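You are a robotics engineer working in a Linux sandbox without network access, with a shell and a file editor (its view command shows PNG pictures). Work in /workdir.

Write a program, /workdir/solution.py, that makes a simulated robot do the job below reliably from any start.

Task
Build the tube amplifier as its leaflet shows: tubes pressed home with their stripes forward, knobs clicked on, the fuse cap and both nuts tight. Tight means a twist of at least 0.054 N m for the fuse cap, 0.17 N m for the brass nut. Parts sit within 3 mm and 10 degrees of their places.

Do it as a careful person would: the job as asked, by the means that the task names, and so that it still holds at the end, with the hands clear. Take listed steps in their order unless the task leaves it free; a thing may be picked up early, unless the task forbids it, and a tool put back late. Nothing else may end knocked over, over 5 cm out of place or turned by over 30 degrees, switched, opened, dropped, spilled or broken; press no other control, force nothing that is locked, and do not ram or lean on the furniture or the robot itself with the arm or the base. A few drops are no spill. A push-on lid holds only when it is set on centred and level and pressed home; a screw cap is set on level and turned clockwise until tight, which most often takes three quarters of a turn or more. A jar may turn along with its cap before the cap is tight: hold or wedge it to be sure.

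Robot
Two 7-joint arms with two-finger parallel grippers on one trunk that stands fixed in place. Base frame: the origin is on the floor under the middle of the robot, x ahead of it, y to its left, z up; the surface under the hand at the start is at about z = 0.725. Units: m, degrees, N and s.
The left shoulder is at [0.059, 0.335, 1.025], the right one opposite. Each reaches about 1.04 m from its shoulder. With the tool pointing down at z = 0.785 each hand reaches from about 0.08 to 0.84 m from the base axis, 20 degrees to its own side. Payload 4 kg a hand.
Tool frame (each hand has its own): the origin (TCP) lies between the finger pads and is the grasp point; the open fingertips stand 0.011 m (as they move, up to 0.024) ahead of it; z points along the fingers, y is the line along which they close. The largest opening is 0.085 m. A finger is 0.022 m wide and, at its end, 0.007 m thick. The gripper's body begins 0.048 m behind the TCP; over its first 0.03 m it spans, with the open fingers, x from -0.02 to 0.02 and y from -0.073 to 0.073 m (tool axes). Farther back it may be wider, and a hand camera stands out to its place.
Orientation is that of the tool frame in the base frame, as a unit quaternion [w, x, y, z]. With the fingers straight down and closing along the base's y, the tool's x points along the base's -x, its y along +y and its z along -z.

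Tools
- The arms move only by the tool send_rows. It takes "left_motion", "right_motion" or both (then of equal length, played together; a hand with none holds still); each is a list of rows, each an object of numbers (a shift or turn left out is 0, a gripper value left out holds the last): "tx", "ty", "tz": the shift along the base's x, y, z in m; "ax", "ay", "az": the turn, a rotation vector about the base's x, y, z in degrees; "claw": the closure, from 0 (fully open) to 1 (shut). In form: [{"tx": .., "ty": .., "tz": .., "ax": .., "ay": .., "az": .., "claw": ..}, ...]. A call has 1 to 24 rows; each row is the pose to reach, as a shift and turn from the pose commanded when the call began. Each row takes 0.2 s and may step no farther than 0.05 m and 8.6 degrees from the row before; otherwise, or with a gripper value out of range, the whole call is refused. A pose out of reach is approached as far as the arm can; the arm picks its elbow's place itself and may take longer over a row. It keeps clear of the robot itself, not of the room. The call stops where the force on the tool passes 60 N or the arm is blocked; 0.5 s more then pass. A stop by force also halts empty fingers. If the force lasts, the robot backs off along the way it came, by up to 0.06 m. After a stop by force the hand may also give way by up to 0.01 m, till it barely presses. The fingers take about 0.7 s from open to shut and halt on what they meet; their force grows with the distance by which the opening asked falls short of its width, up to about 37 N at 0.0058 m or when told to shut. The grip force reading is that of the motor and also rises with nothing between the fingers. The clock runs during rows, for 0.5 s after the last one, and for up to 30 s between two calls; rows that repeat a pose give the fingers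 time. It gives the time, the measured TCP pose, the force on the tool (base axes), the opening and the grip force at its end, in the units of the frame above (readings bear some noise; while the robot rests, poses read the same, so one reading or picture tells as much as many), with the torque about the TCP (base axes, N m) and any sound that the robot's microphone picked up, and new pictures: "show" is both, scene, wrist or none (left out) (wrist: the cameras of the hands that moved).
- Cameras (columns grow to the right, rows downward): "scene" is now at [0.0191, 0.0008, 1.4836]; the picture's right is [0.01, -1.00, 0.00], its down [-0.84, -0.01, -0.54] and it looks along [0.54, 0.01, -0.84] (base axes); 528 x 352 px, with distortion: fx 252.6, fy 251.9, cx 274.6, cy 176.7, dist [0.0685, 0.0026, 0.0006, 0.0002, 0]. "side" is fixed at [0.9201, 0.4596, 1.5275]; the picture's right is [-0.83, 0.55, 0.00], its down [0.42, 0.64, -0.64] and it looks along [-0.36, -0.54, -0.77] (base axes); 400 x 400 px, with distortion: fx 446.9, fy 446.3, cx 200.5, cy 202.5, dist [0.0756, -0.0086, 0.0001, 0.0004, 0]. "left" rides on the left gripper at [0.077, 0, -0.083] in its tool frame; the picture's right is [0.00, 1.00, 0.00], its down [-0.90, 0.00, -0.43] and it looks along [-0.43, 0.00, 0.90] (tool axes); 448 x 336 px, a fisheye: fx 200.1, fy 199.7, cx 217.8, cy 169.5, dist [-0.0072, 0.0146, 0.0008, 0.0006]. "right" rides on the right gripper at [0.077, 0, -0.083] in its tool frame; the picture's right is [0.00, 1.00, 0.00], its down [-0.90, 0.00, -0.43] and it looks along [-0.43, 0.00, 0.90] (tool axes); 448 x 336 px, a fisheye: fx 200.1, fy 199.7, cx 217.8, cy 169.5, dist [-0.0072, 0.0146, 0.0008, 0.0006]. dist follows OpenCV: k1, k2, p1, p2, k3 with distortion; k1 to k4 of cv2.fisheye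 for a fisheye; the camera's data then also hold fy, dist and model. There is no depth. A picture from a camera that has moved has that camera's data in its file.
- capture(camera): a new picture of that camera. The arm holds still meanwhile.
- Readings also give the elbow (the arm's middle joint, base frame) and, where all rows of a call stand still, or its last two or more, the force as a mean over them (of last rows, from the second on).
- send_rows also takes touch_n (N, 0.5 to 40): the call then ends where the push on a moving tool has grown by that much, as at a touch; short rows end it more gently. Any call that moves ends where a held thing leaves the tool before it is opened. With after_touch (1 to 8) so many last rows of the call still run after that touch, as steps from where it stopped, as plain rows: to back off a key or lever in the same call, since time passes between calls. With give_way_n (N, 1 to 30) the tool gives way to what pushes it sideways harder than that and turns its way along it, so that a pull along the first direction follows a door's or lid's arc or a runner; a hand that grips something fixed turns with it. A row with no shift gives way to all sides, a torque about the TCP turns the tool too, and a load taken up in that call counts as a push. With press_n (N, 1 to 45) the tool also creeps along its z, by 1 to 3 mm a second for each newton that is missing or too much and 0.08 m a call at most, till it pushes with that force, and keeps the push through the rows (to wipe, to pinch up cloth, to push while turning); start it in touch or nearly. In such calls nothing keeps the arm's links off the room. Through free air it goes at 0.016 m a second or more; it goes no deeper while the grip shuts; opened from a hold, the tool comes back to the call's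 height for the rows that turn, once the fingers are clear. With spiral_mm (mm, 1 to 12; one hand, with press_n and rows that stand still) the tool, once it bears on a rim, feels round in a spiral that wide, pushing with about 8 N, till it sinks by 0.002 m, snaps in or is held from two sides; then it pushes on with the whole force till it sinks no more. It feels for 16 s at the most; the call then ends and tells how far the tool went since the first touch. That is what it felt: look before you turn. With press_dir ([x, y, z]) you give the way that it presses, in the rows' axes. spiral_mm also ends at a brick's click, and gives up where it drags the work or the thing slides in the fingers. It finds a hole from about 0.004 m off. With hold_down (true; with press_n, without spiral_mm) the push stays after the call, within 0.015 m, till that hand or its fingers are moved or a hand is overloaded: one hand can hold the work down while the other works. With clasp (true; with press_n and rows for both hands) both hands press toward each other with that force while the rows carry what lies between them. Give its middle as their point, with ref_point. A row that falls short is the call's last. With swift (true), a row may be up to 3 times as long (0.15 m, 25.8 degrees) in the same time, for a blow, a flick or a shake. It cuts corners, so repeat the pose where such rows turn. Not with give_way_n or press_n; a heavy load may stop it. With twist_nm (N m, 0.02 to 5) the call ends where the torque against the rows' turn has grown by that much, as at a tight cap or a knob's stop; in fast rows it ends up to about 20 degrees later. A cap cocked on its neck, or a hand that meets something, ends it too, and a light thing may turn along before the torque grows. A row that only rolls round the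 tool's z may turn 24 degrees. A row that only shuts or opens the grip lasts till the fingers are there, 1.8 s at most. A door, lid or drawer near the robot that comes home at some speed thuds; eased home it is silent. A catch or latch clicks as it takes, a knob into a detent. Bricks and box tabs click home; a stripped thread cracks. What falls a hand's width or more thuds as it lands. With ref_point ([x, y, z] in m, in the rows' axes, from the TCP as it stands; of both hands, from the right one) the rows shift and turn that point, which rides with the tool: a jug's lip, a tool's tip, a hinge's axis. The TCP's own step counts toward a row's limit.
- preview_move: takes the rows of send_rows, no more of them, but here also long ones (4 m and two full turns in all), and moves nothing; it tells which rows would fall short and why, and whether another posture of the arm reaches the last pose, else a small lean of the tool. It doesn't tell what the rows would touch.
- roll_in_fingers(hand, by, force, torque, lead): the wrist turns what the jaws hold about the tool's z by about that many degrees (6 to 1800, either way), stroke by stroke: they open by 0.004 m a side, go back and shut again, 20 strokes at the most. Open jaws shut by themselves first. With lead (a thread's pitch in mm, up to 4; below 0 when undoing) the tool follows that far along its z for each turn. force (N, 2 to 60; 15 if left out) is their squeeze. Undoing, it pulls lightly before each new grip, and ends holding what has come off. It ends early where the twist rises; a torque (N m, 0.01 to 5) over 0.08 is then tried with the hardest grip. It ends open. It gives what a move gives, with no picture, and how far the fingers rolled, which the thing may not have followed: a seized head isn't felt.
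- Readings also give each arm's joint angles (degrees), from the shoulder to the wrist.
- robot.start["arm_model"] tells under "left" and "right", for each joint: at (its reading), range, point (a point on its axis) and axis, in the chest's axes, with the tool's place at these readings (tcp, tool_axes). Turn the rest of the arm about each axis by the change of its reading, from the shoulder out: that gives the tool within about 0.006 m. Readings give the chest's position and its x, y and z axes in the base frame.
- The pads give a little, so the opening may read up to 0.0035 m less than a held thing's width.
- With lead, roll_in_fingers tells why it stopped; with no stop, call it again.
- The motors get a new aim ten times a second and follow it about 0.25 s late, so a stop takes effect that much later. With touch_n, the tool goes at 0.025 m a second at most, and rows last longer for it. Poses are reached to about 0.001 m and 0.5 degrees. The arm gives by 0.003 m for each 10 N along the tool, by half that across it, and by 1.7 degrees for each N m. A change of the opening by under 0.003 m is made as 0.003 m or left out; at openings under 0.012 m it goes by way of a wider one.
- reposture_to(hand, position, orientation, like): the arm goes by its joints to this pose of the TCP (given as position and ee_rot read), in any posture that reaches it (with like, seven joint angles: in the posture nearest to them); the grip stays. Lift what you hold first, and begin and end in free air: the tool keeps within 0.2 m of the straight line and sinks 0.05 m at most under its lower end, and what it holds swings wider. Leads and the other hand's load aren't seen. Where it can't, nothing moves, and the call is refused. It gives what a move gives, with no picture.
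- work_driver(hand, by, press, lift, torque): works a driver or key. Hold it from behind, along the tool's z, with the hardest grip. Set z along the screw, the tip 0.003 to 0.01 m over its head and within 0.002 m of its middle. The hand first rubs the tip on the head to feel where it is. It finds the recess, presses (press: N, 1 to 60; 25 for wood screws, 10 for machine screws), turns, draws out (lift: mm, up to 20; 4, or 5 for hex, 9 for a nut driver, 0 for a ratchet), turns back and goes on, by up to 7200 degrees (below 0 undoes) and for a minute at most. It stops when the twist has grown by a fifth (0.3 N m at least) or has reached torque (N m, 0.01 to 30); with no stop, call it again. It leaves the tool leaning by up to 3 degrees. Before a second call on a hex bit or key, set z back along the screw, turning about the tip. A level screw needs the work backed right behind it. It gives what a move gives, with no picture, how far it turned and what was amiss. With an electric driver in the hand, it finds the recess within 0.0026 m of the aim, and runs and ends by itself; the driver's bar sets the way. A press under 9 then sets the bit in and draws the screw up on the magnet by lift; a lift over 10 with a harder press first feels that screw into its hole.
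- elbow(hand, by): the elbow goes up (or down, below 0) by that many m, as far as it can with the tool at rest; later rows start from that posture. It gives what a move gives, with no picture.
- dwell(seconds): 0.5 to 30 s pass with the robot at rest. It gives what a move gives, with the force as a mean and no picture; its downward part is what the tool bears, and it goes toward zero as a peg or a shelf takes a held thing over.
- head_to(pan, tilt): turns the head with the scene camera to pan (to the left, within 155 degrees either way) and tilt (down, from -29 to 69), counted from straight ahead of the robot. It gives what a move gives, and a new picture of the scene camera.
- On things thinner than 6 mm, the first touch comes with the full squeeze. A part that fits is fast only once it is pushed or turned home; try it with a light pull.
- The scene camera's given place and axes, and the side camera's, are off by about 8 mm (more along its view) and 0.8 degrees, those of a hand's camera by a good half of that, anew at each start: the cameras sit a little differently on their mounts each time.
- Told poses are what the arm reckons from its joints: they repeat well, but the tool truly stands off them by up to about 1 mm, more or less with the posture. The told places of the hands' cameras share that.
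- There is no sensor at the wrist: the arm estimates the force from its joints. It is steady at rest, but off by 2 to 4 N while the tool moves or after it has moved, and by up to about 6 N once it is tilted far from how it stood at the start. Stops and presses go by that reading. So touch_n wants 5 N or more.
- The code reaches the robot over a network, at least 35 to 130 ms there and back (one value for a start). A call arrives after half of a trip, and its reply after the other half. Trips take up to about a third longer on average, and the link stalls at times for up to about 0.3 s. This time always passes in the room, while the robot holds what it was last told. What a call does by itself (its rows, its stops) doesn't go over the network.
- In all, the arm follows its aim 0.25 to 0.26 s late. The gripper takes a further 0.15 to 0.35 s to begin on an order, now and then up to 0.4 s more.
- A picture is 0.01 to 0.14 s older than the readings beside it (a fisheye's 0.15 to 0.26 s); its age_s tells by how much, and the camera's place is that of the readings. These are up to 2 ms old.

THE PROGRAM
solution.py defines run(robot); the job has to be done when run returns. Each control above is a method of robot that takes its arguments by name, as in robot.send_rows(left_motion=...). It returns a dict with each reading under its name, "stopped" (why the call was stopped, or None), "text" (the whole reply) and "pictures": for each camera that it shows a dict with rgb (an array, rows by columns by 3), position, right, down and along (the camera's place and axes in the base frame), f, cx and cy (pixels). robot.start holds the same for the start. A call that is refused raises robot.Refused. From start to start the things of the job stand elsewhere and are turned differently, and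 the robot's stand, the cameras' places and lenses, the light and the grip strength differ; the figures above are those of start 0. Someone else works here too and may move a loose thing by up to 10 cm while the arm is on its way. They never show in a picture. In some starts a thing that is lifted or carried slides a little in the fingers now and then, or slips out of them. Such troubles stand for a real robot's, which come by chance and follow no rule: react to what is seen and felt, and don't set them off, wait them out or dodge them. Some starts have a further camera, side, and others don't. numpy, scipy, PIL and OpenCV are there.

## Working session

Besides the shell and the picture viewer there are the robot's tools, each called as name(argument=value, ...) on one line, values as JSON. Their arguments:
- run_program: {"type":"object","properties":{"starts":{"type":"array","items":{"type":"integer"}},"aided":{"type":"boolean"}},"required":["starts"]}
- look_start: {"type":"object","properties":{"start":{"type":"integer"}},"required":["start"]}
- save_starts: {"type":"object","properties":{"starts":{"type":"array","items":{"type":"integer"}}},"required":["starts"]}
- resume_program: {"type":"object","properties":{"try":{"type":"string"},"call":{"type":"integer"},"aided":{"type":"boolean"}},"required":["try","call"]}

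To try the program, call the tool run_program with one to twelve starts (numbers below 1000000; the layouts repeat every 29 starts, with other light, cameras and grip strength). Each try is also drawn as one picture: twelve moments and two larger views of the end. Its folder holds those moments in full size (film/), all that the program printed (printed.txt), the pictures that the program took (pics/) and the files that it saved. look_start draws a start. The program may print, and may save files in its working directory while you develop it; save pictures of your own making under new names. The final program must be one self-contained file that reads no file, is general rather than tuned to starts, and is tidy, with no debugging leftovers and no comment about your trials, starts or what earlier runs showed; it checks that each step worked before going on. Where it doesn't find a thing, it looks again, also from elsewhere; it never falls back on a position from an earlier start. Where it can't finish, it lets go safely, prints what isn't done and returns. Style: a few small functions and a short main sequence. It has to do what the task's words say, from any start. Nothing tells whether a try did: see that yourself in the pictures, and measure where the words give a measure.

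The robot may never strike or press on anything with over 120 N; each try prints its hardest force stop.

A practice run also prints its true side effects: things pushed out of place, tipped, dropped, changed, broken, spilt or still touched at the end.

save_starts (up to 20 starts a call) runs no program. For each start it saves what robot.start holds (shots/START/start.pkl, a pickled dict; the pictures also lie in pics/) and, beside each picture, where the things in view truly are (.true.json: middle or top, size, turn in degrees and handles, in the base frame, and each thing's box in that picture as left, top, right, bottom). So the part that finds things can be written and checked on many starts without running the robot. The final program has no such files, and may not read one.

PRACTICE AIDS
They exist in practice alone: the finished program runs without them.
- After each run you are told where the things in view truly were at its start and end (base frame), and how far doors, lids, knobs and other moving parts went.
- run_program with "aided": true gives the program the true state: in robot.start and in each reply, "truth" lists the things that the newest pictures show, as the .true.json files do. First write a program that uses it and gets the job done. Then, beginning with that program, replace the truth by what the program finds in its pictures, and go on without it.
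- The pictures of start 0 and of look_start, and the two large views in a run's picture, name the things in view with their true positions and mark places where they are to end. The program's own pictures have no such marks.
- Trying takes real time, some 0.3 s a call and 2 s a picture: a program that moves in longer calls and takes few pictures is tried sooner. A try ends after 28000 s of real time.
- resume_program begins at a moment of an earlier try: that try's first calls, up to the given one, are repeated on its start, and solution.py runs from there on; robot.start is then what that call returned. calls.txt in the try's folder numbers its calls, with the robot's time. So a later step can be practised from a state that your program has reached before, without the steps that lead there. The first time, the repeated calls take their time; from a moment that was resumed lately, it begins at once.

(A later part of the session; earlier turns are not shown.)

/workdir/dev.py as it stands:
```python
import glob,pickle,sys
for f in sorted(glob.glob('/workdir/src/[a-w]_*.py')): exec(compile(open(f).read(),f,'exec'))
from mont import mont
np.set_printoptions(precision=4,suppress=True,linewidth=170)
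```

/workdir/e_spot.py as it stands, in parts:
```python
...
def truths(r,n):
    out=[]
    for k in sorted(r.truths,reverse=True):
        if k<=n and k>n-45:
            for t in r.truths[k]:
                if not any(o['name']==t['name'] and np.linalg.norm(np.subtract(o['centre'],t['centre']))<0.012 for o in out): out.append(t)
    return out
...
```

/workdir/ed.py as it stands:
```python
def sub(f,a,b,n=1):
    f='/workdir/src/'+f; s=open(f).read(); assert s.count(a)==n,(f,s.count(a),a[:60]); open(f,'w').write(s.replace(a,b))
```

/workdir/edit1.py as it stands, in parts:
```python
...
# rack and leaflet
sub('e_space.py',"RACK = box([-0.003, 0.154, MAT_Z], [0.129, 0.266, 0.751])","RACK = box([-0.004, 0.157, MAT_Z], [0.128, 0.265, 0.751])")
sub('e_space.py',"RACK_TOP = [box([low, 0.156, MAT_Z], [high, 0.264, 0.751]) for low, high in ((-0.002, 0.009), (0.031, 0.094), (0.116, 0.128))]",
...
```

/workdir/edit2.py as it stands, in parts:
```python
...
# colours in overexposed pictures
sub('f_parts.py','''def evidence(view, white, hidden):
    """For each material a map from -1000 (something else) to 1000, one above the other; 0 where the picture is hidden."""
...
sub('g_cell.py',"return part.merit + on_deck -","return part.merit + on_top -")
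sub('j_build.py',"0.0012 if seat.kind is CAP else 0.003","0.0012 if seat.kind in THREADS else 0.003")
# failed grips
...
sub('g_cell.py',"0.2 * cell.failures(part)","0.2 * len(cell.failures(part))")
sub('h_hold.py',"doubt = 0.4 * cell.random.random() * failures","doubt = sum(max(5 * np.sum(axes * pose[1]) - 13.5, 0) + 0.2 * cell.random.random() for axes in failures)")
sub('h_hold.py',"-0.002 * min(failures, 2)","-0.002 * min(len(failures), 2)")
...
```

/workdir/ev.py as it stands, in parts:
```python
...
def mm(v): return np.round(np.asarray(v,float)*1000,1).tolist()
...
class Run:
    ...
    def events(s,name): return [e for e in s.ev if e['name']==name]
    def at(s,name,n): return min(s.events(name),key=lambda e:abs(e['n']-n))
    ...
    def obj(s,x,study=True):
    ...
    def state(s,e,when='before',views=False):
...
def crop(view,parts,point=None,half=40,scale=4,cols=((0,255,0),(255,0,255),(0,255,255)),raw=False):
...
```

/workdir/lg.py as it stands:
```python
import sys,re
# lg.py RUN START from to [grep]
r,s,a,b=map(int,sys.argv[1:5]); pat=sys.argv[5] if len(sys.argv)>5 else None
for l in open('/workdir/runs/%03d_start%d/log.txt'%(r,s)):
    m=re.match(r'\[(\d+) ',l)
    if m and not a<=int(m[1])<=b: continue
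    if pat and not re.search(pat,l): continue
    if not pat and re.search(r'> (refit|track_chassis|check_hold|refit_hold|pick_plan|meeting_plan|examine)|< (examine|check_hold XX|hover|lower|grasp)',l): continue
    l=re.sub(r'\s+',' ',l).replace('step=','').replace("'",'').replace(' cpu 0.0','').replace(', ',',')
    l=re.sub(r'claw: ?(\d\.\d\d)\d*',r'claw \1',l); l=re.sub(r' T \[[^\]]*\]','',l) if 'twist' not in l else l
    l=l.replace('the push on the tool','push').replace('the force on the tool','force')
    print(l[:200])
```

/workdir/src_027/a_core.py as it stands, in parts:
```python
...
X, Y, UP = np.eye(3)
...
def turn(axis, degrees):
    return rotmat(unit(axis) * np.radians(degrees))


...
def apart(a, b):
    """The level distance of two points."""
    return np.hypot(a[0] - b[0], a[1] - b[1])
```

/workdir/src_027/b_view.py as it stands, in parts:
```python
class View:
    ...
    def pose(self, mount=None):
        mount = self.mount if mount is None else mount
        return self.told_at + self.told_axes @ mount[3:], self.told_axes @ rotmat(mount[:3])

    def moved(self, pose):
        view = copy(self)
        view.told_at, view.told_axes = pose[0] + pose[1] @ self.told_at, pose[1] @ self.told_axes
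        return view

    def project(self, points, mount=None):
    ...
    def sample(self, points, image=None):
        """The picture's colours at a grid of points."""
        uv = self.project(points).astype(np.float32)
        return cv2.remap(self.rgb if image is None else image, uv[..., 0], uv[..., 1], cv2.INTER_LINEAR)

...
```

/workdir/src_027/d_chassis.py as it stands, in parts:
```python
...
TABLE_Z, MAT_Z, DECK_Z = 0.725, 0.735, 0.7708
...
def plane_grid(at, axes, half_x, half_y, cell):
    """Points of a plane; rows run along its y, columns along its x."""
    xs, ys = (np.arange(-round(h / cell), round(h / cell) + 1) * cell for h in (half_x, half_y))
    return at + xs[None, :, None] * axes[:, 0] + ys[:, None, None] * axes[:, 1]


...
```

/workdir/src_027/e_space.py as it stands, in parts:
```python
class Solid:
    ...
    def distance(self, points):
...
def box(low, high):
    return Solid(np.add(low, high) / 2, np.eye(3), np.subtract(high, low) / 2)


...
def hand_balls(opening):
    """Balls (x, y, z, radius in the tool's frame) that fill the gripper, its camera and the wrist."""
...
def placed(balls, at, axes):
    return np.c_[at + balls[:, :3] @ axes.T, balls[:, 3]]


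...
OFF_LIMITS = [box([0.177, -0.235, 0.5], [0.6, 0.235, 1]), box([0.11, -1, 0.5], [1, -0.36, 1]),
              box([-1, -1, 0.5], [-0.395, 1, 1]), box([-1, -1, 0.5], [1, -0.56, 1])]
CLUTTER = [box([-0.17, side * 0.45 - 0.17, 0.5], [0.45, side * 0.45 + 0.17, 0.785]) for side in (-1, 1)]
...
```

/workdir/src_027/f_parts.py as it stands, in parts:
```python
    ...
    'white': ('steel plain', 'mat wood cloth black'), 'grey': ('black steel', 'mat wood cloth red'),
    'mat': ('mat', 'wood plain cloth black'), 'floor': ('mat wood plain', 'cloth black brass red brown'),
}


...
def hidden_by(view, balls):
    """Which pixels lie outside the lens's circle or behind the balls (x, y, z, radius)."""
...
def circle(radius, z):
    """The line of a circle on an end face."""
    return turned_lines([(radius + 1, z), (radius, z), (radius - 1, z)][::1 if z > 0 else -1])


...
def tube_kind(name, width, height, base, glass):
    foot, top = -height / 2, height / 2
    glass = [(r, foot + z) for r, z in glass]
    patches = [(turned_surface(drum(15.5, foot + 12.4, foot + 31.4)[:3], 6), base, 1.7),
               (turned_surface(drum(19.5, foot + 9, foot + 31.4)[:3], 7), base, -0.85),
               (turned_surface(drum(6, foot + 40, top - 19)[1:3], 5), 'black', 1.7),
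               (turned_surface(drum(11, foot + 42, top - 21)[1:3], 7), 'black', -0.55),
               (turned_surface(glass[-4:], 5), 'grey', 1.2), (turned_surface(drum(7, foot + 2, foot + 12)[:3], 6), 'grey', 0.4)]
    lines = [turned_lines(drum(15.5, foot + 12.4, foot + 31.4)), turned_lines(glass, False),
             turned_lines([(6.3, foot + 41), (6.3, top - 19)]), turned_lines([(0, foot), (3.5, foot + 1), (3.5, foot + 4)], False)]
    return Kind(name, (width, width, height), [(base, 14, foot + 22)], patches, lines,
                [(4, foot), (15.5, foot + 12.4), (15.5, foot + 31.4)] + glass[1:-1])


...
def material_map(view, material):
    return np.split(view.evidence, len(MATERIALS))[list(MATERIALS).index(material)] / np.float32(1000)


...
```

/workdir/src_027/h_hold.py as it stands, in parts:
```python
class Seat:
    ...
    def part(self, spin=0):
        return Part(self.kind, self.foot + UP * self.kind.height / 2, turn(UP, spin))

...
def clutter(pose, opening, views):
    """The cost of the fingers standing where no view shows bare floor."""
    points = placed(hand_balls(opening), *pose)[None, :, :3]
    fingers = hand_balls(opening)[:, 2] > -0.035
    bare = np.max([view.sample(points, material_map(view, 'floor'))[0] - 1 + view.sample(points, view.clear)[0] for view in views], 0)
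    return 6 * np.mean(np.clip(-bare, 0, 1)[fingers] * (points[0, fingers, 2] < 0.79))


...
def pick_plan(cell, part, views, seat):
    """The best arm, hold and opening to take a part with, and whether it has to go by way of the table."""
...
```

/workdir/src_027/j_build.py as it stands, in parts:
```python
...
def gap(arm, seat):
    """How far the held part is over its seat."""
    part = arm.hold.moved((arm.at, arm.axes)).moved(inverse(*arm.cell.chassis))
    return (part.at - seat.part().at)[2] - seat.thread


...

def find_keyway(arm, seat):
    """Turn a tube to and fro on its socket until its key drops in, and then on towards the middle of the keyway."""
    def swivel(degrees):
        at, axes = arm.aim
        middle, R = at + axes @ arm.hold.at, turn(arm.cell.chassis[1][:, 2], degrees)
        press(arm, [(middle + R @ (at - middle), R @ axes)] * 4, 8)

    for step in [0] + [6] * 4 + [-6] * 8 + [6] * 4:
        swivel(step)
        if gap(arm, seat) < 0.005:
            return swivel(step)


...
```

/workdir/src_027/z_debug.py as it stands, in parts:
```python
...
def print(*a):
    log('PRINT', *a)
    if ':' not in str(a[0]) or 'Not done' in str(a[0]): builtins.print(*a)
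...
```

```bash
cd /workdir; grep PRINT runs/027_start*/log.txt | sed 's/runs.027_//; s/.log.txt//; s/ *PRINT//' | grep -v built | cut -c1-150; python lg.py 27 101 0 2000 'read_stripe|find_keyway|insert|> fit' | grep -v '^.*> read' | cut -c1-200 | sed -n 8,40p
```

```text
start101:[301 561s] left small tube: the left small tube has shifted in the fingers
start102:[299 576s] left small tube: the left small tube has shifted in the fingers
start102:[333 635s] left small tube: the left small tube has shifted in the fingers
start104:[1061 2078s] right knob: the knob is no longer where it was
start107:[349 679s] left small tube: the left small tube has shifted in the fingers
start107:[448 848s] right small tube: the right small tube has shifted in the fingers
start107:[1111 2147s] middle knob: the right hand did not get to [ 0.515 -0.316  0.784]
start110:[342 676s] right small tube: the right small tube has shifted in the fingers
start112:[297 575s] left small tube: the left small tube has shifted in the fingers
start112:[400 765s] right small tube: the right small tube has shifted in the fingers
start116:[1100 2243s] middle knob: the middle knob is not home
start119:[329 656s] right small tube: the small tube slipped out of the fingers
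start33:[700 1362s] right large tube: the grip on the large tube failed
start33:[765 1492s] right large tube: no way to grip the large tube
start33:[821 1617s] right large tube: the grip on the large tube failed
start33:[886 1757s] right large tube: the grip on the large tube failed
start33:[948 1918s] right large tube: the large tube slipped out of the fingers
start56:[837 1700s] left nut: the nut slipped out of the fingers
start57:[429 866s] right small tube: the right small tube has shifted in the fingers
[166 328s] > insert right fuse cap 
[180 350s] < insert cpu 0.7 err [0.8,-1.2,-31.7] tilt 4/4 yaw 2/135.0 
[234 436s] > fit left small tube 
[295 542s] < read_stripe cpu 4.5 <hold small tube top lean 1 at [1.4,0.0,30.4]> err [0.5,-0.3,-0.3] tilt 54/52 yaw 64/67.0 
[295 542s] > insert right left small tube 
[301 561s] ! insert Trouble(the left small tube has shifted in the fingers) 
[329 601s] < read_stripe cpu 4.9 <hold small tube top lean 1 at [1.6,0.0,30.1]> err [-0.4,-0.7,0.3] tilt 54/54 yaw 60/63.0 
[329 601s] > insert right left small tube 
[341 628s] < insert cpu 1.4 err [1.2,0.1,-26.3] tilt 3/3 yaw 2/3.0 
[341 628s] > fit right small tube 
[398 727s] < read_stripe cpu 4.9 <hold small tube top lean -1 at [-0.5,0.0,31.8]> err [-0.2,-0.0,-0.5] tilt 55/55 yaw 7/7.0 
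[398 727s] > insert right right small tube 
[408 749s] < insert cpu 1.0 err [-0.3,-0.5,-26.6] tilt 4/4 yaw 2/2.0 
[408 749s] > fit left large tube 
[470 874s] < read_stripe cpu 4.4 <hold large tube top lean 36 at [-5.4,0.0,18.6]> err [-0.0,-4.0,0.6] tilt 21/12 yaw 111/112.0 
[525 962s] < read_stripe cpu 4.7 <hold large tube top lean 2 at [0.8,0.0,23.7]> err [-0.7,0.1,0.4] tilt 52/52 yaw 125/122.0 
[525 962s] > insert right left large tube 
[536 985s] < insert cpu 1.3 err [-0.2,0.5,-27.4] tilt 4/4 yaw 1/0.0 
[536 985s] > fit right large tube 
[582 1068s] < read_stripe cpu 3.4 <hold large tube top lean -11 at [-0.2,0.0,25.6]> err [0.3,0.2,0.2] tilt 63/62 yaw -54/-53.0 
[582 1068s] > insert left right large tube 
[589 1085s] > find_keyway left right large tube 
[592 1089s] < find_keyway 
[598 1097s] < insert cpu 1.4 err [0.3,1.1,-27.8] tilt 3/2 yaw 1/3.0 
[598 1097s] > fit left spacer 
[618 1139s] > insert right left spacer 
[630 1162s] < insert cpu 1.2 err [1.1,0.8,-66.7] tilt 3/4 yaw 1/-149.0 
[630 1162s] > fit right spacer 
[651 1208s] > insert right right spacer 
[666 1251s] < insert cpu 1.8 err [-0.9,0.4,-66.5] tilt 3/4 yaw 1/65.0 
[666 1251s] > fit guard plate 
[687 1312s] > insert left guard plate 
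[731 1410s] < insert cpu 14.3 err [0.5,-0.1,-79.3] tilt 3/4 yaw 1/1.0 
```

View /workdir/runs/027_start33/film.png

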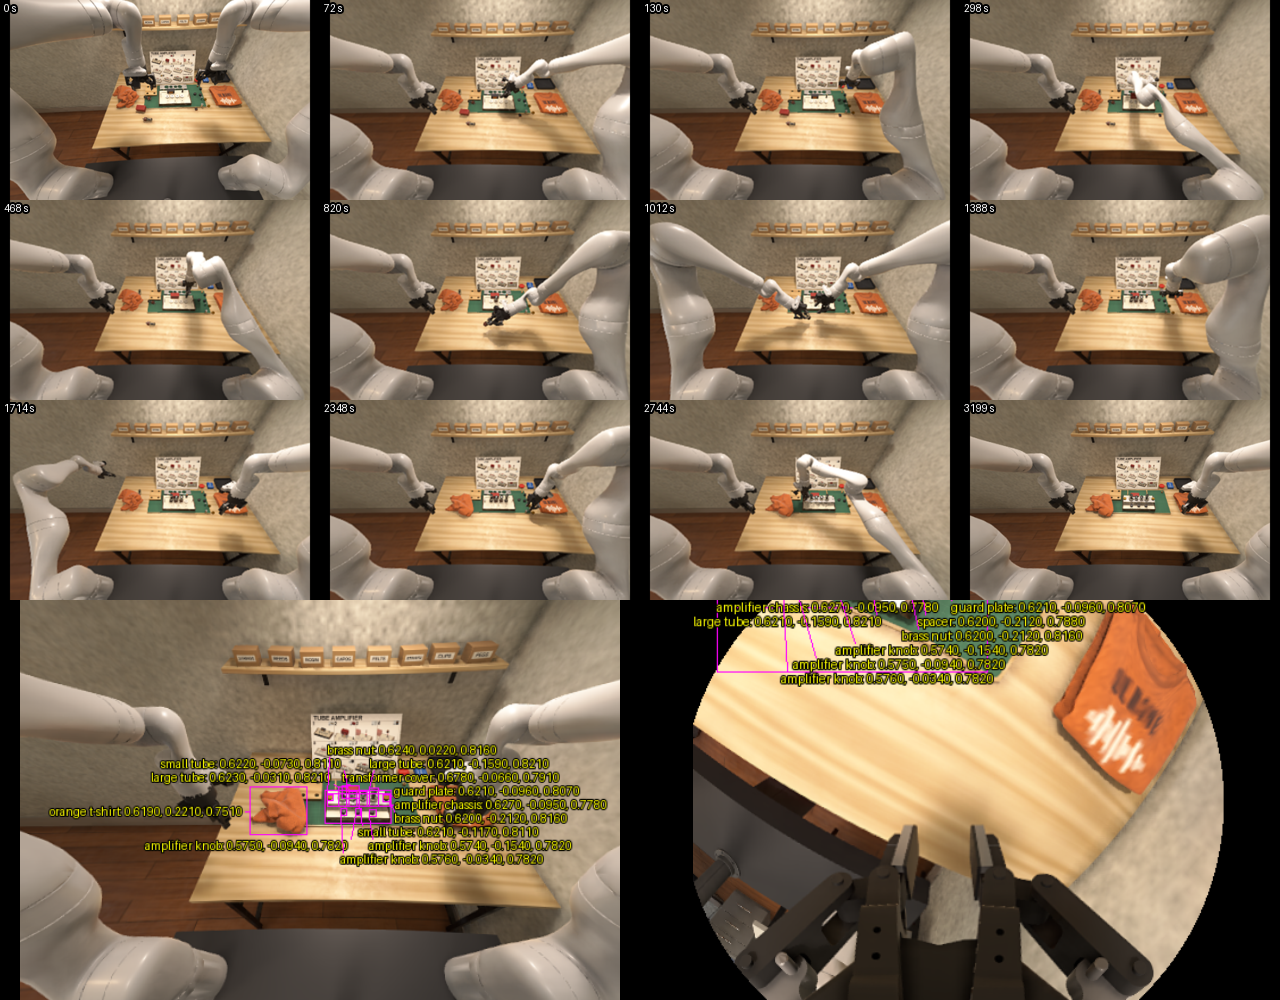

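```bash
cd /workdir; python lg.py 27 101 582 600 | cut -c1-230; python - <<'E'
from ev import *
r=Run(27,101); last=None
for n,T in sorted(r.truths.items()):
    for t in T:
        if t['name']=='large tube' and abs(t['centre'][0]-0.569)<0.01 and abs(t['centre'][1]-0.022)<0.01 and n>580 and t['yaw']!=last: print(n,t['centre'],t['yaw'],t['tilt']); last=t['yaw']
E
python lg.py 27 33 660 1000 'refit |pick_plan|grasp|PRINT|spot_parts|\. [lr]' | cut -c1-250 | grep -v '> refit\|> pick\|> spot'
```

```text
[582 1068s] < refit_hold <hold large tube top lean -11 at [-0.2,0.0,25.6]> cpu 1.2 err [0.3,0.2,0.2] tilt 63/62 yaw -52/-53.0 
[582 1068s] < read_stripe cpu 3.4 <hold large tube top lean -11 at [-0.2,0.0,25.6]> err [0.3,0.2,0.2] tilt 63/62 yaw -54/-53.0 
[582 1068s] > insert left right large tube 
[582 1068s] > hover left right large tube 
[587 1082s] < track_chassis True cpu 0.4 (chassis err [-1.0,-0.0,-0.3] yaw 1.1/1.0 tilt 3.5/3,[<hold large tube top lean -11 at [-0.2,0.0,25.6]> err [0.2,-0.1,-0.6] tilt 3/2 yaw 1/3.0]) 
[588 1083s] > lower left right large tube 
[589 1085s] . l {touch_n: 6} (foot,[64.8,-0.1,12.1]) F [1.7,-1.0,1.7] w 0.0376 row 5 (left hand): force changed by as much as was asked; the commanded po 
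[589 1085s] > find_keyway left right large tube 
[590 1086s] . l {press_n: 8} (foot,[65.0,0.2,7.4]) F [2.0,-0.6,-0.9] w 0.0376 
[591 1087s] . l {press_n: 8} (foot,[66.0,0.0,0.6]) F [3.9,1.7,6.3] w 0.0376 
[592 1089s] . l {press_n: 8} (foot,[65.4,0.2,1.1]) F [3.0,0.6,9.4] w 0.0376 
[592 1089s] < find_keyway 
[593 1090s] > press_home left 3 
[594 1091s] . l {press_n: 18} (foot,[66.1,-0.0,0.1]) F [0.7,3.9,17.0] w 0.0376 
[595 1093s] . l {press_n: 24} (foot,[67.0,0.0,-0.7]) F [-1.4,5.4,23.5] w 0.0376 snap 
[596 1094s] < press_home True 
[598 1097s] < insert cpu 1.4 err [0.3,1.1,-27.8] tilt 3/2 yaw 1/3.0 
[598 1097s] < fit True cpu 17.2 
[598 1097s] > fit left spacer 
587 [0.569, 0.022, 0.85] 3.0 2
603 [0.57, 0.023, 0.821] 15.0 3
887 [0.569, 0.022, 0.821] 14.0 3
[667 1276s] < refit <large tube [686.9,413.2,773.3] tilt 13 m -0.33> cpu 0.8 err [-67.1,141.2,30.3] tilt 13/86 yaw -90/-88.0 
[667 1276s] < spot_parts cpu 1.7 
[681 1307s] < refit <large tube [798.7,515.3,762.0] tilt 46 m 0.08> cpu 1.1 err [44.7,243.3,19.0] tilt 46/86 yaw -70/-88.0 
[681 1307s] < spot_parts cpu 5.5 
[691 1331s] < refit <large tube [888.8,532.7,743.5] tilt 89 m 0.35> cpu 1.6 err [134.8,260.7,0.5] tilt 89/86 yaw -8/-88.0 
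[691 1331s] < spot_parts cpu 5.8 
[691 1331s] < pick_plan (left <hold large tube base lean -110 at [-26.3,0.0,31.1]> ([0.877,0.498,0.762] z[0.4,0.31,-0.87]) 0.051 False) cpu 3.5 
[691 1331s] > grasp left <large tube [888.8,532.7,743.5] tilt 89 m 0.35> <hold large tube base lean -110 at [-26.3,0.0,31.1]> ([0.877,0.498,0.762] z[0.4,0.31,-0.87]) 0.051 right large tube 
[697 1357s] . l {touch_n: 6} [876.7,498.5,762.1] F [0.1,-0.2,2.0] w 0.0512 
[700 1362s] ! grasp Trouble(the grip on the large tube failed) 
[700 1362s] PRINT right large tube: the grip on the large tube failed 
[742 1432s] < spot_parts cpu 14.5 
[753 1466s] < refit <large tube [328.0,-432.3,773.3] tilt 16 m -0.34> cpu 1.8 err [-295.0,-401.3,-47.7] tilt 16/0 yaw -92/-91.0 
[753 1466s] < spot_parts cpu 0.3 
[765 1492s] < refit <large tube [987.8,524.7,743.5] tilt 89 m 0.54> cpu 1.5 err [233.8,252.7,0.5] tilt 89/86 yaw -171/-88.0 
[765 1492s] < spot_parts cpu 3.1 
[765 1492s] ! pick_plan Trouble(no way to grip the large tube) 
[765 1492s] PRINT right large tube: no way to grip the large tube 
[801 1560s] < spot_parts cpu 13.9 
[811 1594s] < refit <large tube [936.2,526.1,774.2] tilt 5 m 0.66> cpu 1.8 err [182.2,254.1,31.2] tilt 5/86 yaw -90/-88.0 
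[811 1594s] < pick_plan (left <hold large tube top lean 30 at [-5.5,0.0,23.3]> ([0.928,0.525,0.796] z[0.56,0.11,-0.82]) 0.058 False) cpu 3.0 
[811 1594s] > grasp left <large tube [936.2,526.1,774.2] tilt 5 m 0.66> <hold large tube top lean 30 at [-5.5,0.0,23.3]> ([0.928,0.525,0.796] z[0.56,0.11,-0.82]) 0.058 right large tube 
[818 1612s] . l {touch_n: 6} [927.3,524.8,796.8] F [-0.9,-0.9,0.4] w 0.0581 
[821 1617s] ! grasp Trouble(the grip on the large tube failed) 
[821 1617s] PRINT right large tube: the grip on the large tube failed 
[865 1686s] < spot_parts cpu 23.6 
[878 1735s] < refit <large tube [933.7,531.6,774.0] tilt 4 m 0.82> cpu 1.9 err [179.7,259.6,31.0] tilt 4/86 yaw -90/-88.0 
[878 1735s] < pick_plan (left <hold large tube top lean -30 at [5.5,0.0,23.3]> ([0.926,0.529,0.797] z[0.49,0.24,-0.84]) 0.058 False) cpu 3.3 
[878 1735s] > grasp left <large tube [933.7,531.6,774.0] tilt 4 m 0.82> <hold large tube top lean -30 at [5.5,0.0,23.3]> ([0.926,0.529,0.797] z[0.49,0.24,-0.84]) 0.058 right large tube 
[883 1753s] . l {touch_n: 6} [926.4,528.6,796.1] F [-1.7,0.6,0.6] w 0.0584 
[886 1757s] ! grasp Trouble(the grip on the large tube failed) 
[886 1757s] PRINT right large tube: the grip on the large tube failed 
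[920 1813s] < spot_parts cpu 16.2 
[930 1848s] < refit <large tube [775.0,272.2,744.0] tilt 85 m 0.51> cpu 1.8 err [21.0,0.2,1.0] tilt 85/86 yaw -88/-88.0 
[930 1848s] < spot_parts cpu 7.1 
[940 1876s] < refit <large tube [752.1,271.8,744.2] tilt 83 m 0.56> cpu 1.8 err [-1.9,-0.2,1.2] tilt 83/86 yaw -88/-88.0 
[940 1876s] < spot_parts cpu 6.7 
[940 1876s] < pick_plan (left <hold large tube base lean 90 at [28.0,0.0,19.6]> ([0.722,0.266,0.76] z[0.1,0.26,-0.96]) 0.051 False) cpu 7.2 
[940 1876s] > grasp left <large tube [752.1,271.8,744.2] tilt 83 m 0.56> <hold large tube base lean 90 at [28.0,0.0,19.6]> ([0.722,0.266,0.76] z[0.1,0.26,-0.96]) 0.051 right large tube 
[945 1901s] . l {touch_n: 6} [722.5,266.3,760.4] F [-2.0,0.0,0.4] w 0.0512 
[947 1908s] < grasp cpu 0.4 
[948 1918s] . l {} (foot,[-130.2,-299.8,151.4]) F [-0.7,-0.4,1.8] w 0.0 thud 
[948 1918s] PRINT right large tube: the large tube slipped out of the fingers 
[959 1938s] < refit <large tube [334.7,6.4,773.3] tilt 17 m -0.23> cpu 1.6 err [-278.3,-77.6,19.3] tilt 17/86 yaw -89/112.0 
[959 1938s] < spot_parts cpu 2.0 
[1000 2010s] < spot_parts cpu 17.0 
```

```bash
cd /workdir; cat > t32.py <<'E'
from ev import *
r=Run(27,33); rows=[]
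for n in (940,878):
    e=r.at('refit',n); c=r.state(e); _,g,V=r.obj(e['args'],False); p=r.obj(e['result'])
    rows.append(np.hstack([crop(v,[p],p.at,100,2) for v in V]))
ids=[k for k in r.files if 940<k<948]; print(ids)
w=max(x.shape[1] for x in rows)
im=np.array(Image.open(r.files[ids[0]][:-5]+'.png').convert('RGB')); rows.append(im)
Image.fromarray(np.vstack([np.pad(x,((0,0),(0,w-x.shape[1]),(0,0))) for x in rows])).save('o.png')
E
python t32.py; for d in runs/02[567]_*; do grep -A8 '> find_keyway' $d/log.txt | grep -c press_n | tr '\n' ' '; done; echo; grep -c '> find_keyway' runs/02[567]_*/log.txt | grep -v ':0' | sed 's/.log.txt//;s/runs.//' | tr '\n' ' '
```

```text
[944]
0 2 2 0 3 0 2 0 20 0 0 0 0 0 0 0 0 0 0 0 0 0 5 3 0 0 4 3 0 0 0 0 0 0 
025_start37:1 025_start42:1 025_start48:1 025_start52:1 025_start57:3 027_start101:1 027_start102:1 027_start110:1 027_start112:1 
```

View /workdir/o.png

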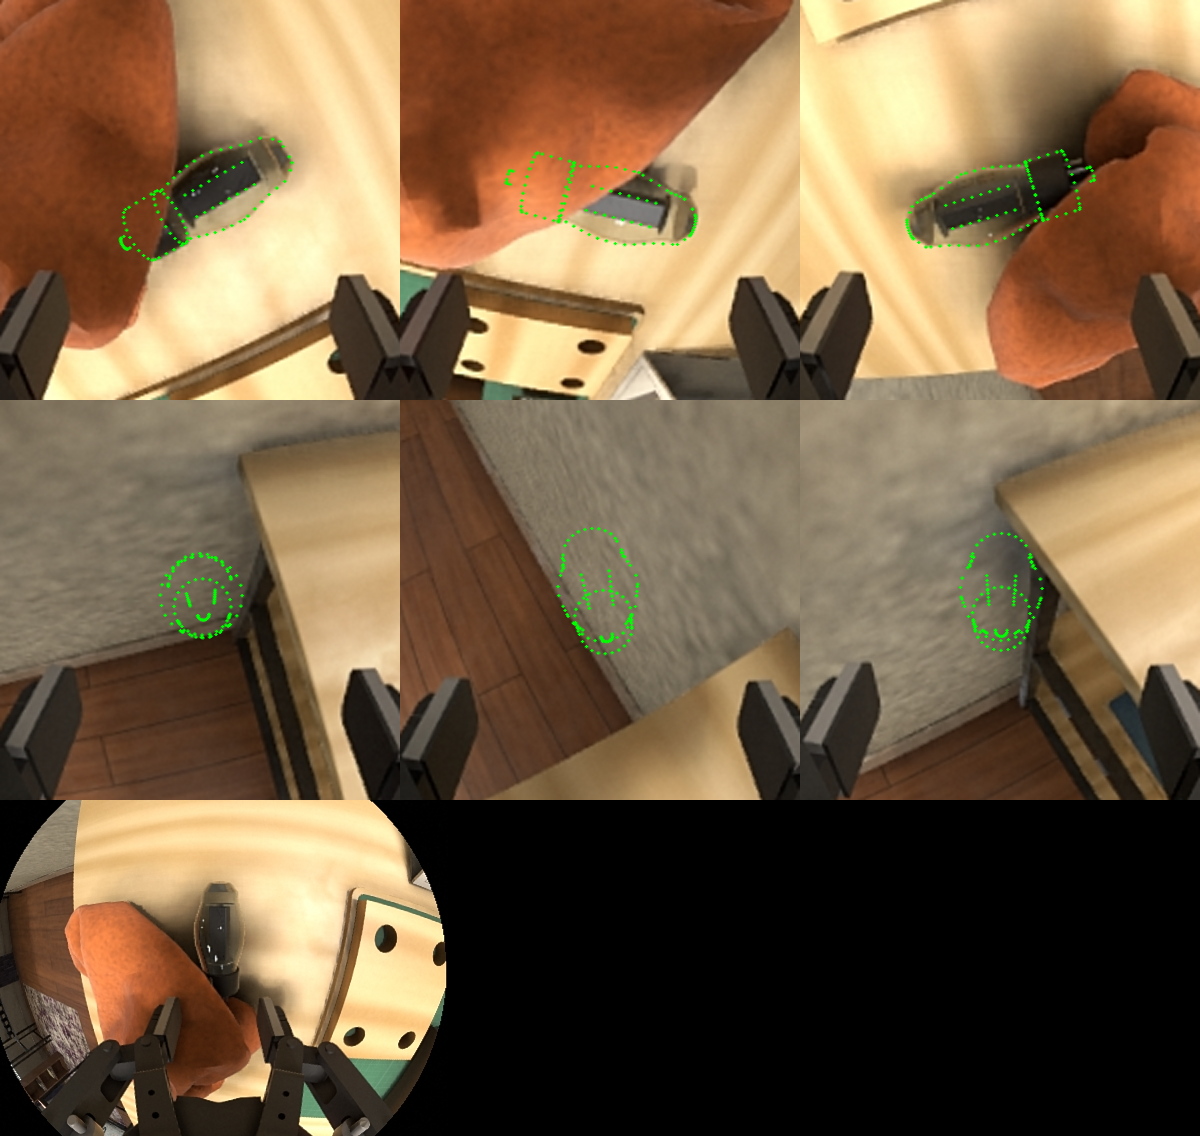

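```bash
cd /workdir; python lg.py 27 33 944 948 | cut -c1-200; cat > t33.py <<'E'
from ev import *
rows=[]
for a in ((27,33),(27,107),(27,119)):
    r=Run(*a); e=r.events('spot_parts')[0]; c=r.state(e); V=r.obj(e['args'][1],False)
    g=plane_grid(c.mat[0]+UP*TABLE_Z,c.mat[1]@turn(UP,-90)@turn(X,180),0.7,0.5,0.002)
    tot=0;wt=0
    for v in V:
        w=(3*np.linalg.norm(g-v.pose()[0],axis=-1))**-8*v.sample(g,np.float32(~hidden_by(v,v.balls)))
        tot=tot+w[...,None]*v.sample(g); wt=wt+w
    im=np.uint8(tot/(wt[...,None]+1e-9)).copy()
    for s in OFF_LIMITS:
        d=s.moved(c.mat).distance(g); im[np.abs(d)<0.001]=(255,0,255)
    for y in np.arange(-.6,.61,.1): cv2.putText(im,'%.1f'%y,(int(350-y*500)-8,12),0,.35,(0,255,255)); im[15:22,int(350-y*500)]=(0,255,255)
    for x in np.arange(-.4,.41,.1): cv2.putText(im,'%.1f'%x,(0,int(250-x*500)),0,.35,(0,255,255)); im[int(250-x*500),25:32]=(0,255,255)
    rows.append(im)
Image.fromarray(np.vstack([np.hstack(rows[:2]),np.hstack([rows[2],rows[2]*0])])).save('o.png')
E
python t33.py
```

```text
[945 1901s] . l {touch_n: 6} [722.5,266.3,760.4] F [-2.0,0.0,0.4] w 0.0512 
[947 1908s] < meeting_plan (<hold large tube top lean 0 at [0.0,0.0,24.8]> <large tube [330.0,0.0,830.0] tilt 55 m 0.00>) cpu 2.4 
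[948 1918s] . l {} (foot,[-130.2,-299.8,151.4]) F [-0.7,-0.4,1.8] w 0.0 thud 
[948 1918s] PRINT right large tube: the large tube slipped out of the fingers 
[948 1918s] > recover (small tube large tube) 
[948 1918s] < recover 
```

View /workdir/o.png

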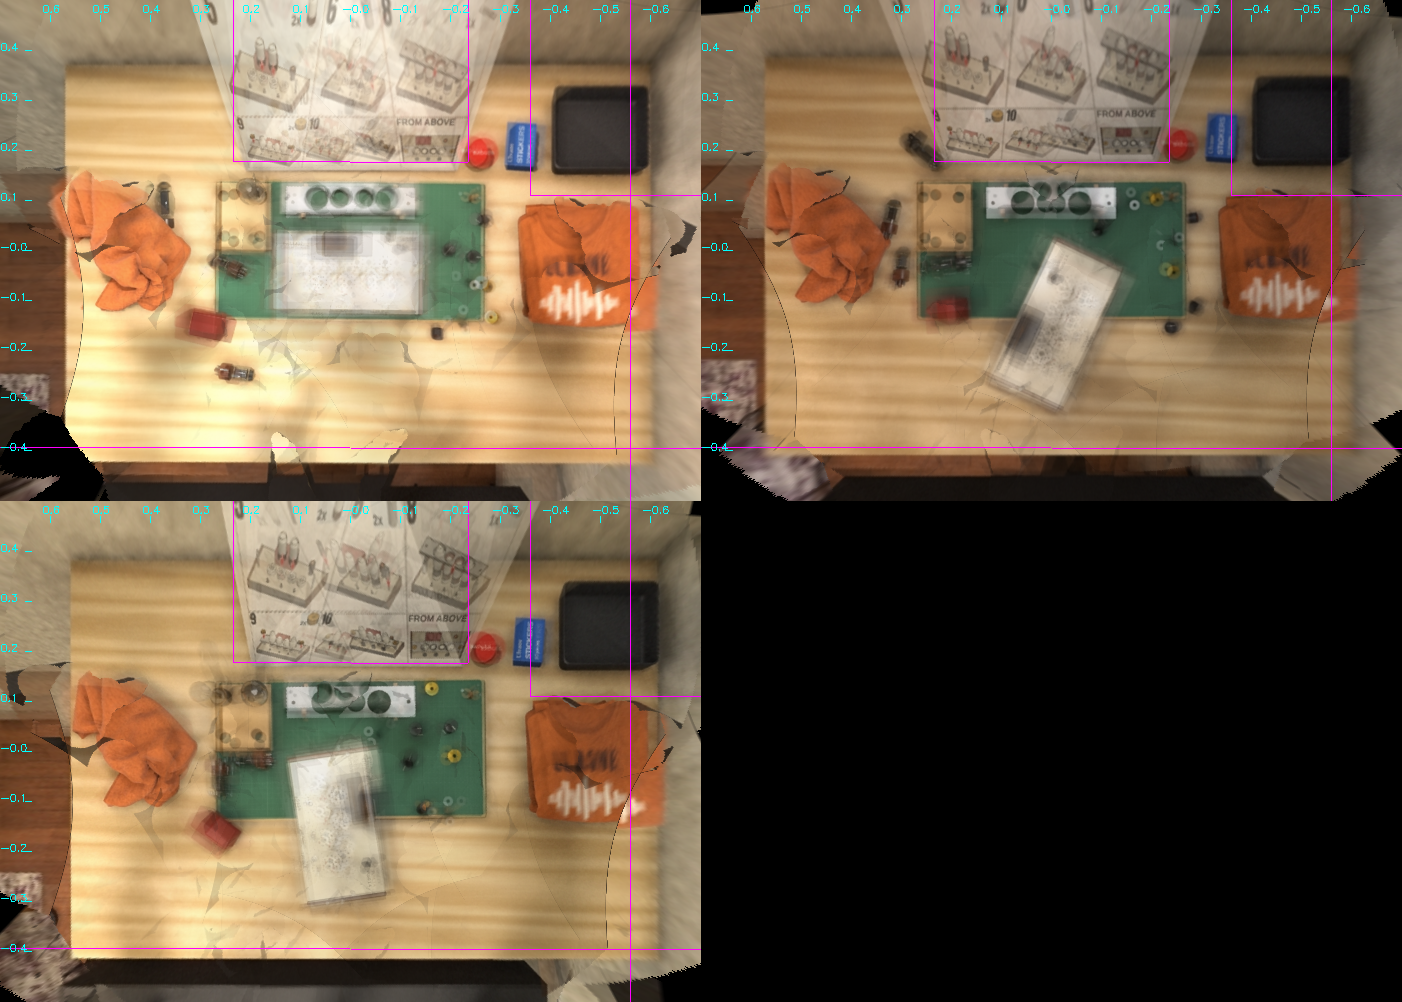

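```bash
cd /workdir; for a in "25 37" "25 42" "25 48" "25 52" "27 102" "27 110" "27 112"; do set -- $a; echo == $a; grep -B2 -A9 '> find_keyway' runs/0$1_start$2/log.txt | grep 'foot' | sed 's/.*{/{/; s/ F .*//' | tr '\n' ' ' | tr -d "'"; echo; done
cat > edit3.py <<'E'
from ed import sub
sub('e_space.py',"""box([-1, -1, 0.5], [-0.395, 1, 1]), box([-1, -1, 0.5], [1, -0.56, 1])]""",
"""box([-1, -1, 0.5], [-0.395, 1, 1]), box([0.35, -1, 0.5], [1, 1, 1]),
              box([-1, -1, 0.5], [1, -0.56, 1]), box([-1, 0.545, 0.5], [1, 1, 1])]""")
sub('f_parts.py',"""'floor': ('mat wood plain', 'cloth black brass red brown'),
""","""'floor': ('mat wood plain', 'cloth black brass red brown'),
    'cloth': ('cloth', 'mat wood black brass red brown'),
""")
sub('f_parts.py',"[(base, 14, foot + 22)], patches","[(base, 14, foot + 22), ('black', 9, 10)], patches")
sub('h_hold.py','''    """The cost of the fingers standing where no view shows bare floor."""
    points = placed(hand_balls(opening), *pose)[None, :, :3]
    fingers = hand_balls(opening)[:, 2] > -0.035
    bare = np.max([view.sample(points, material_map(view, 'floor'))[0] - 1 + view.sample(points, view.clear)[0] for view in views], 0)
    return 6 * np.mean(np.clip(-bare, 0, 1)[fingers] * (points[0, fingers, 2] < 0.79))
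''','''    """The cost of the fingers standing where no view shows bare floor, and more so where all show cloth."""
    balls = hand_balls(opening)
    points = placed(balls[balls[:, 2] > -0.035], *pose)[None, :, :3]
    floor, cloth = (np.array([view.sample(points, material_map(view, name)) for view in views]) for name in ('floor', 'cloth'))
    hidden = 1 - np.array([view.sample(points, view.clear) for view in views])
    costs = 6 * np.clip((hidden - floor).min(0), 0, 1) + 25 * np.clip((hidden + cloth).min(0), 0, 1)
    return np.mean(costs * (points[..., 2] < 0.79))
''')
sub('j_build.py','''def find_keyway(arm, seat):
    """Turn a tube to and fro on its socket until its key drops in, and then on towards the middle of the keyway."""
''','''def find_keyway(arm, seat, widely):
    """Turn a tube to and fro on its socket until its key drops in. After a small turn it is turned back to where
    its stripe is forward, after a large one on towards the middle of the keyway."""
''')
sub('j_build.py','''    for step in [0] + [6] * 4 + [-6] * 8 + [6] * 4:
        swivel(step)
        if gap(arm, seat) < 0.005:
            return swivel(step)
''','''    turned = 0
    for step in [0, 0, 6, -12, 6] + widely * ([6] * 4 + [-6] * 8 + [6] * 4):
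        swivel(step)
        turned += step
        if gap(arm, seat) < 0.005:
            return swivel(step if abs(turned) > 6 else -turned)
''')
sub('j_build.py',"find_keyway(arm, seat)\n        else","find_keyway(arm, seat, attempt > 1)\n        else")
E
python edit3.py; ./build.sh debug; cat > t34.py <<'E'
from ev import *
for run,s,n in ((27,33,940),(27,107,0)):
    r=Run(run,s)
    for e in ([r.at('pick_plan',n)] if n else [e for e in r.events('pick_plan') if 'tube' in e['args'][1][1]]):
        c=r.state(e); _,part,views,seat=r.obj(e['args']); c.parts=[q for q in c.parts if apart(q.at,part.at)>0.005]+[part]; t0=time.time()
        old=r.obj(e['result']); arm,h,pose,op,st=pick_plan(c,part,views,seat)
        print(s,e['n'],mm(part.at),'old',old[1].style,round(old[1].lean),round(clutter(old[2],old[3],views),2),'new',h.style,round(h.lean),mm(pose[0]),op,st,round(clutter(pose,op,views),2),round(time.time()-t0))
        if n:
            ims=[]
            for v in views:
                im=np.uint8(v.rgb).copy()
                for u in v.project(placed(hand_balls(op),*pose)[hand_balls(op)[:,2]>-0.035,:3]): cv2.circle(im,np.round(u).astype(int),1,(0,255,0),-1)
                ims.append(np.vstack([im,np.repeat(np.uint8(material_map(v,'cloth')*127+128)[...,None],3,2)]))
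            Image.fromarray(np.hstack(ims)).save('o.png')
E
python t34.py
```

```text
== 25 37
{touch_n: 6} (foot, [-64.0, 0.7, 11.4]) {press_n: 8} (foot, [-63.8, 0.8, 3.4]) {press_n: 18} (foot, [-63.9, 0.2, 0.9]) 
== 25 42
{touch_n: 6} (foot, [-22.0, 0.5, 12.2]) {press_n: 8} (foot, [-21.6, 0.3, 2.9]) {press_n: 18} (foot, [-20.3, 1.1, 1.5]) 
== 25 48
{touch_n: 6} (foot, [-64.0, -0.7, 12.2]) {press_n: 8} (foot, [-63.8, -0.7, 5.7]) {press_n: 18} (foot, [-62.9, 0.4, 2.0]) {press_n: 24} (foot, [-61.7, 1.8, 1.5]) 
== 25 52
{touch_n: 6} (foot, [-64.0, -0.2, 12.3]) {press_n: 8} (foot, [-63.8, -0.1, 3.0]) {press_n: 18} (foot, [-65.9, 0.7, 0.6]) 
== 27 102
{touch_n: 6} (foot, [64.7, -0.3, 6.6]) {press_n: 8} (foot, [64.7, -0.3, 6.3]) {press_n: 8} (foot, [64.7, -0.3, 6.3]) {touch_n: 6} (foot, [64.6, -0.2, 6.5]) {press_n: 9, spiral_mm: 4} (foot, [65.4, -0.6, 6.0]) {touch_n: 6} (foot, [65.7, -0.7, 6.2]) {press_n: 18} (foot, [63.5, 0.8, 4.9]) 
== 27 110
{touch_n: 6} (foot, [-63.9, 0.4, 11.8]) {press_n: 8} (foot, [-63.6, 0.6, 2.4]) {press_n: 8} (foot, [-63.4, 0.7, 2.4]) {press_n: 18} (foot, [-64.5, 0.2, 0.4]) {press_n: 24} (foot, [-64.4, 0.1, 0.6]) 
== 27 112
{touch_n: 6} (foot, [23.3, -0.2, 7.0]) {press_n: 8} (foot, [23.4, -0.0, 6.6]) {press_n: 8} (foot, [23.4, -0.1, 6.6]) {touch_n: 6} (foot, [23.2, -0.1, 7.1]) {press_n: 9, spiral_mm: 4} (foot, [23.2, -1.8, 6.0]) {touch_n: 6} (foot, [23.2, -1.1, 6.4]) {press_n: 18} (foot, [23.8, 0.8, 4.4]) 
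built 2166
33 940 [752.1, 271.8, 744.2] old base 90 11.34 new glass 90 [759.6, 268.4, 758.5] 0.047 False 0.41 4
107 282 [718.5, 323.3, 740.3] old glass 90 0.0 new glass 90 [730.6, 320.8, 755.4] 0.048799999999999996 False 0.0 3
107 399 [619.6, 302.9, 740.3] old base 90 0.0 new base 90 [603.0, 304.6, 760.5] 0.051000000000000004 False 0.0 3
107 499 [847.3, 251.9, 743.4] old base 80 0.0 new base 80 [856.2, 277.4, 761.0] 0.051000000000000004 False 0.0 3
107 567 [628.1, 206.3, 753.2] old base 90 0.0 new base 90 [627.9, 176.2, 769.4] 0.051000000000000004 False 0.0 6
```

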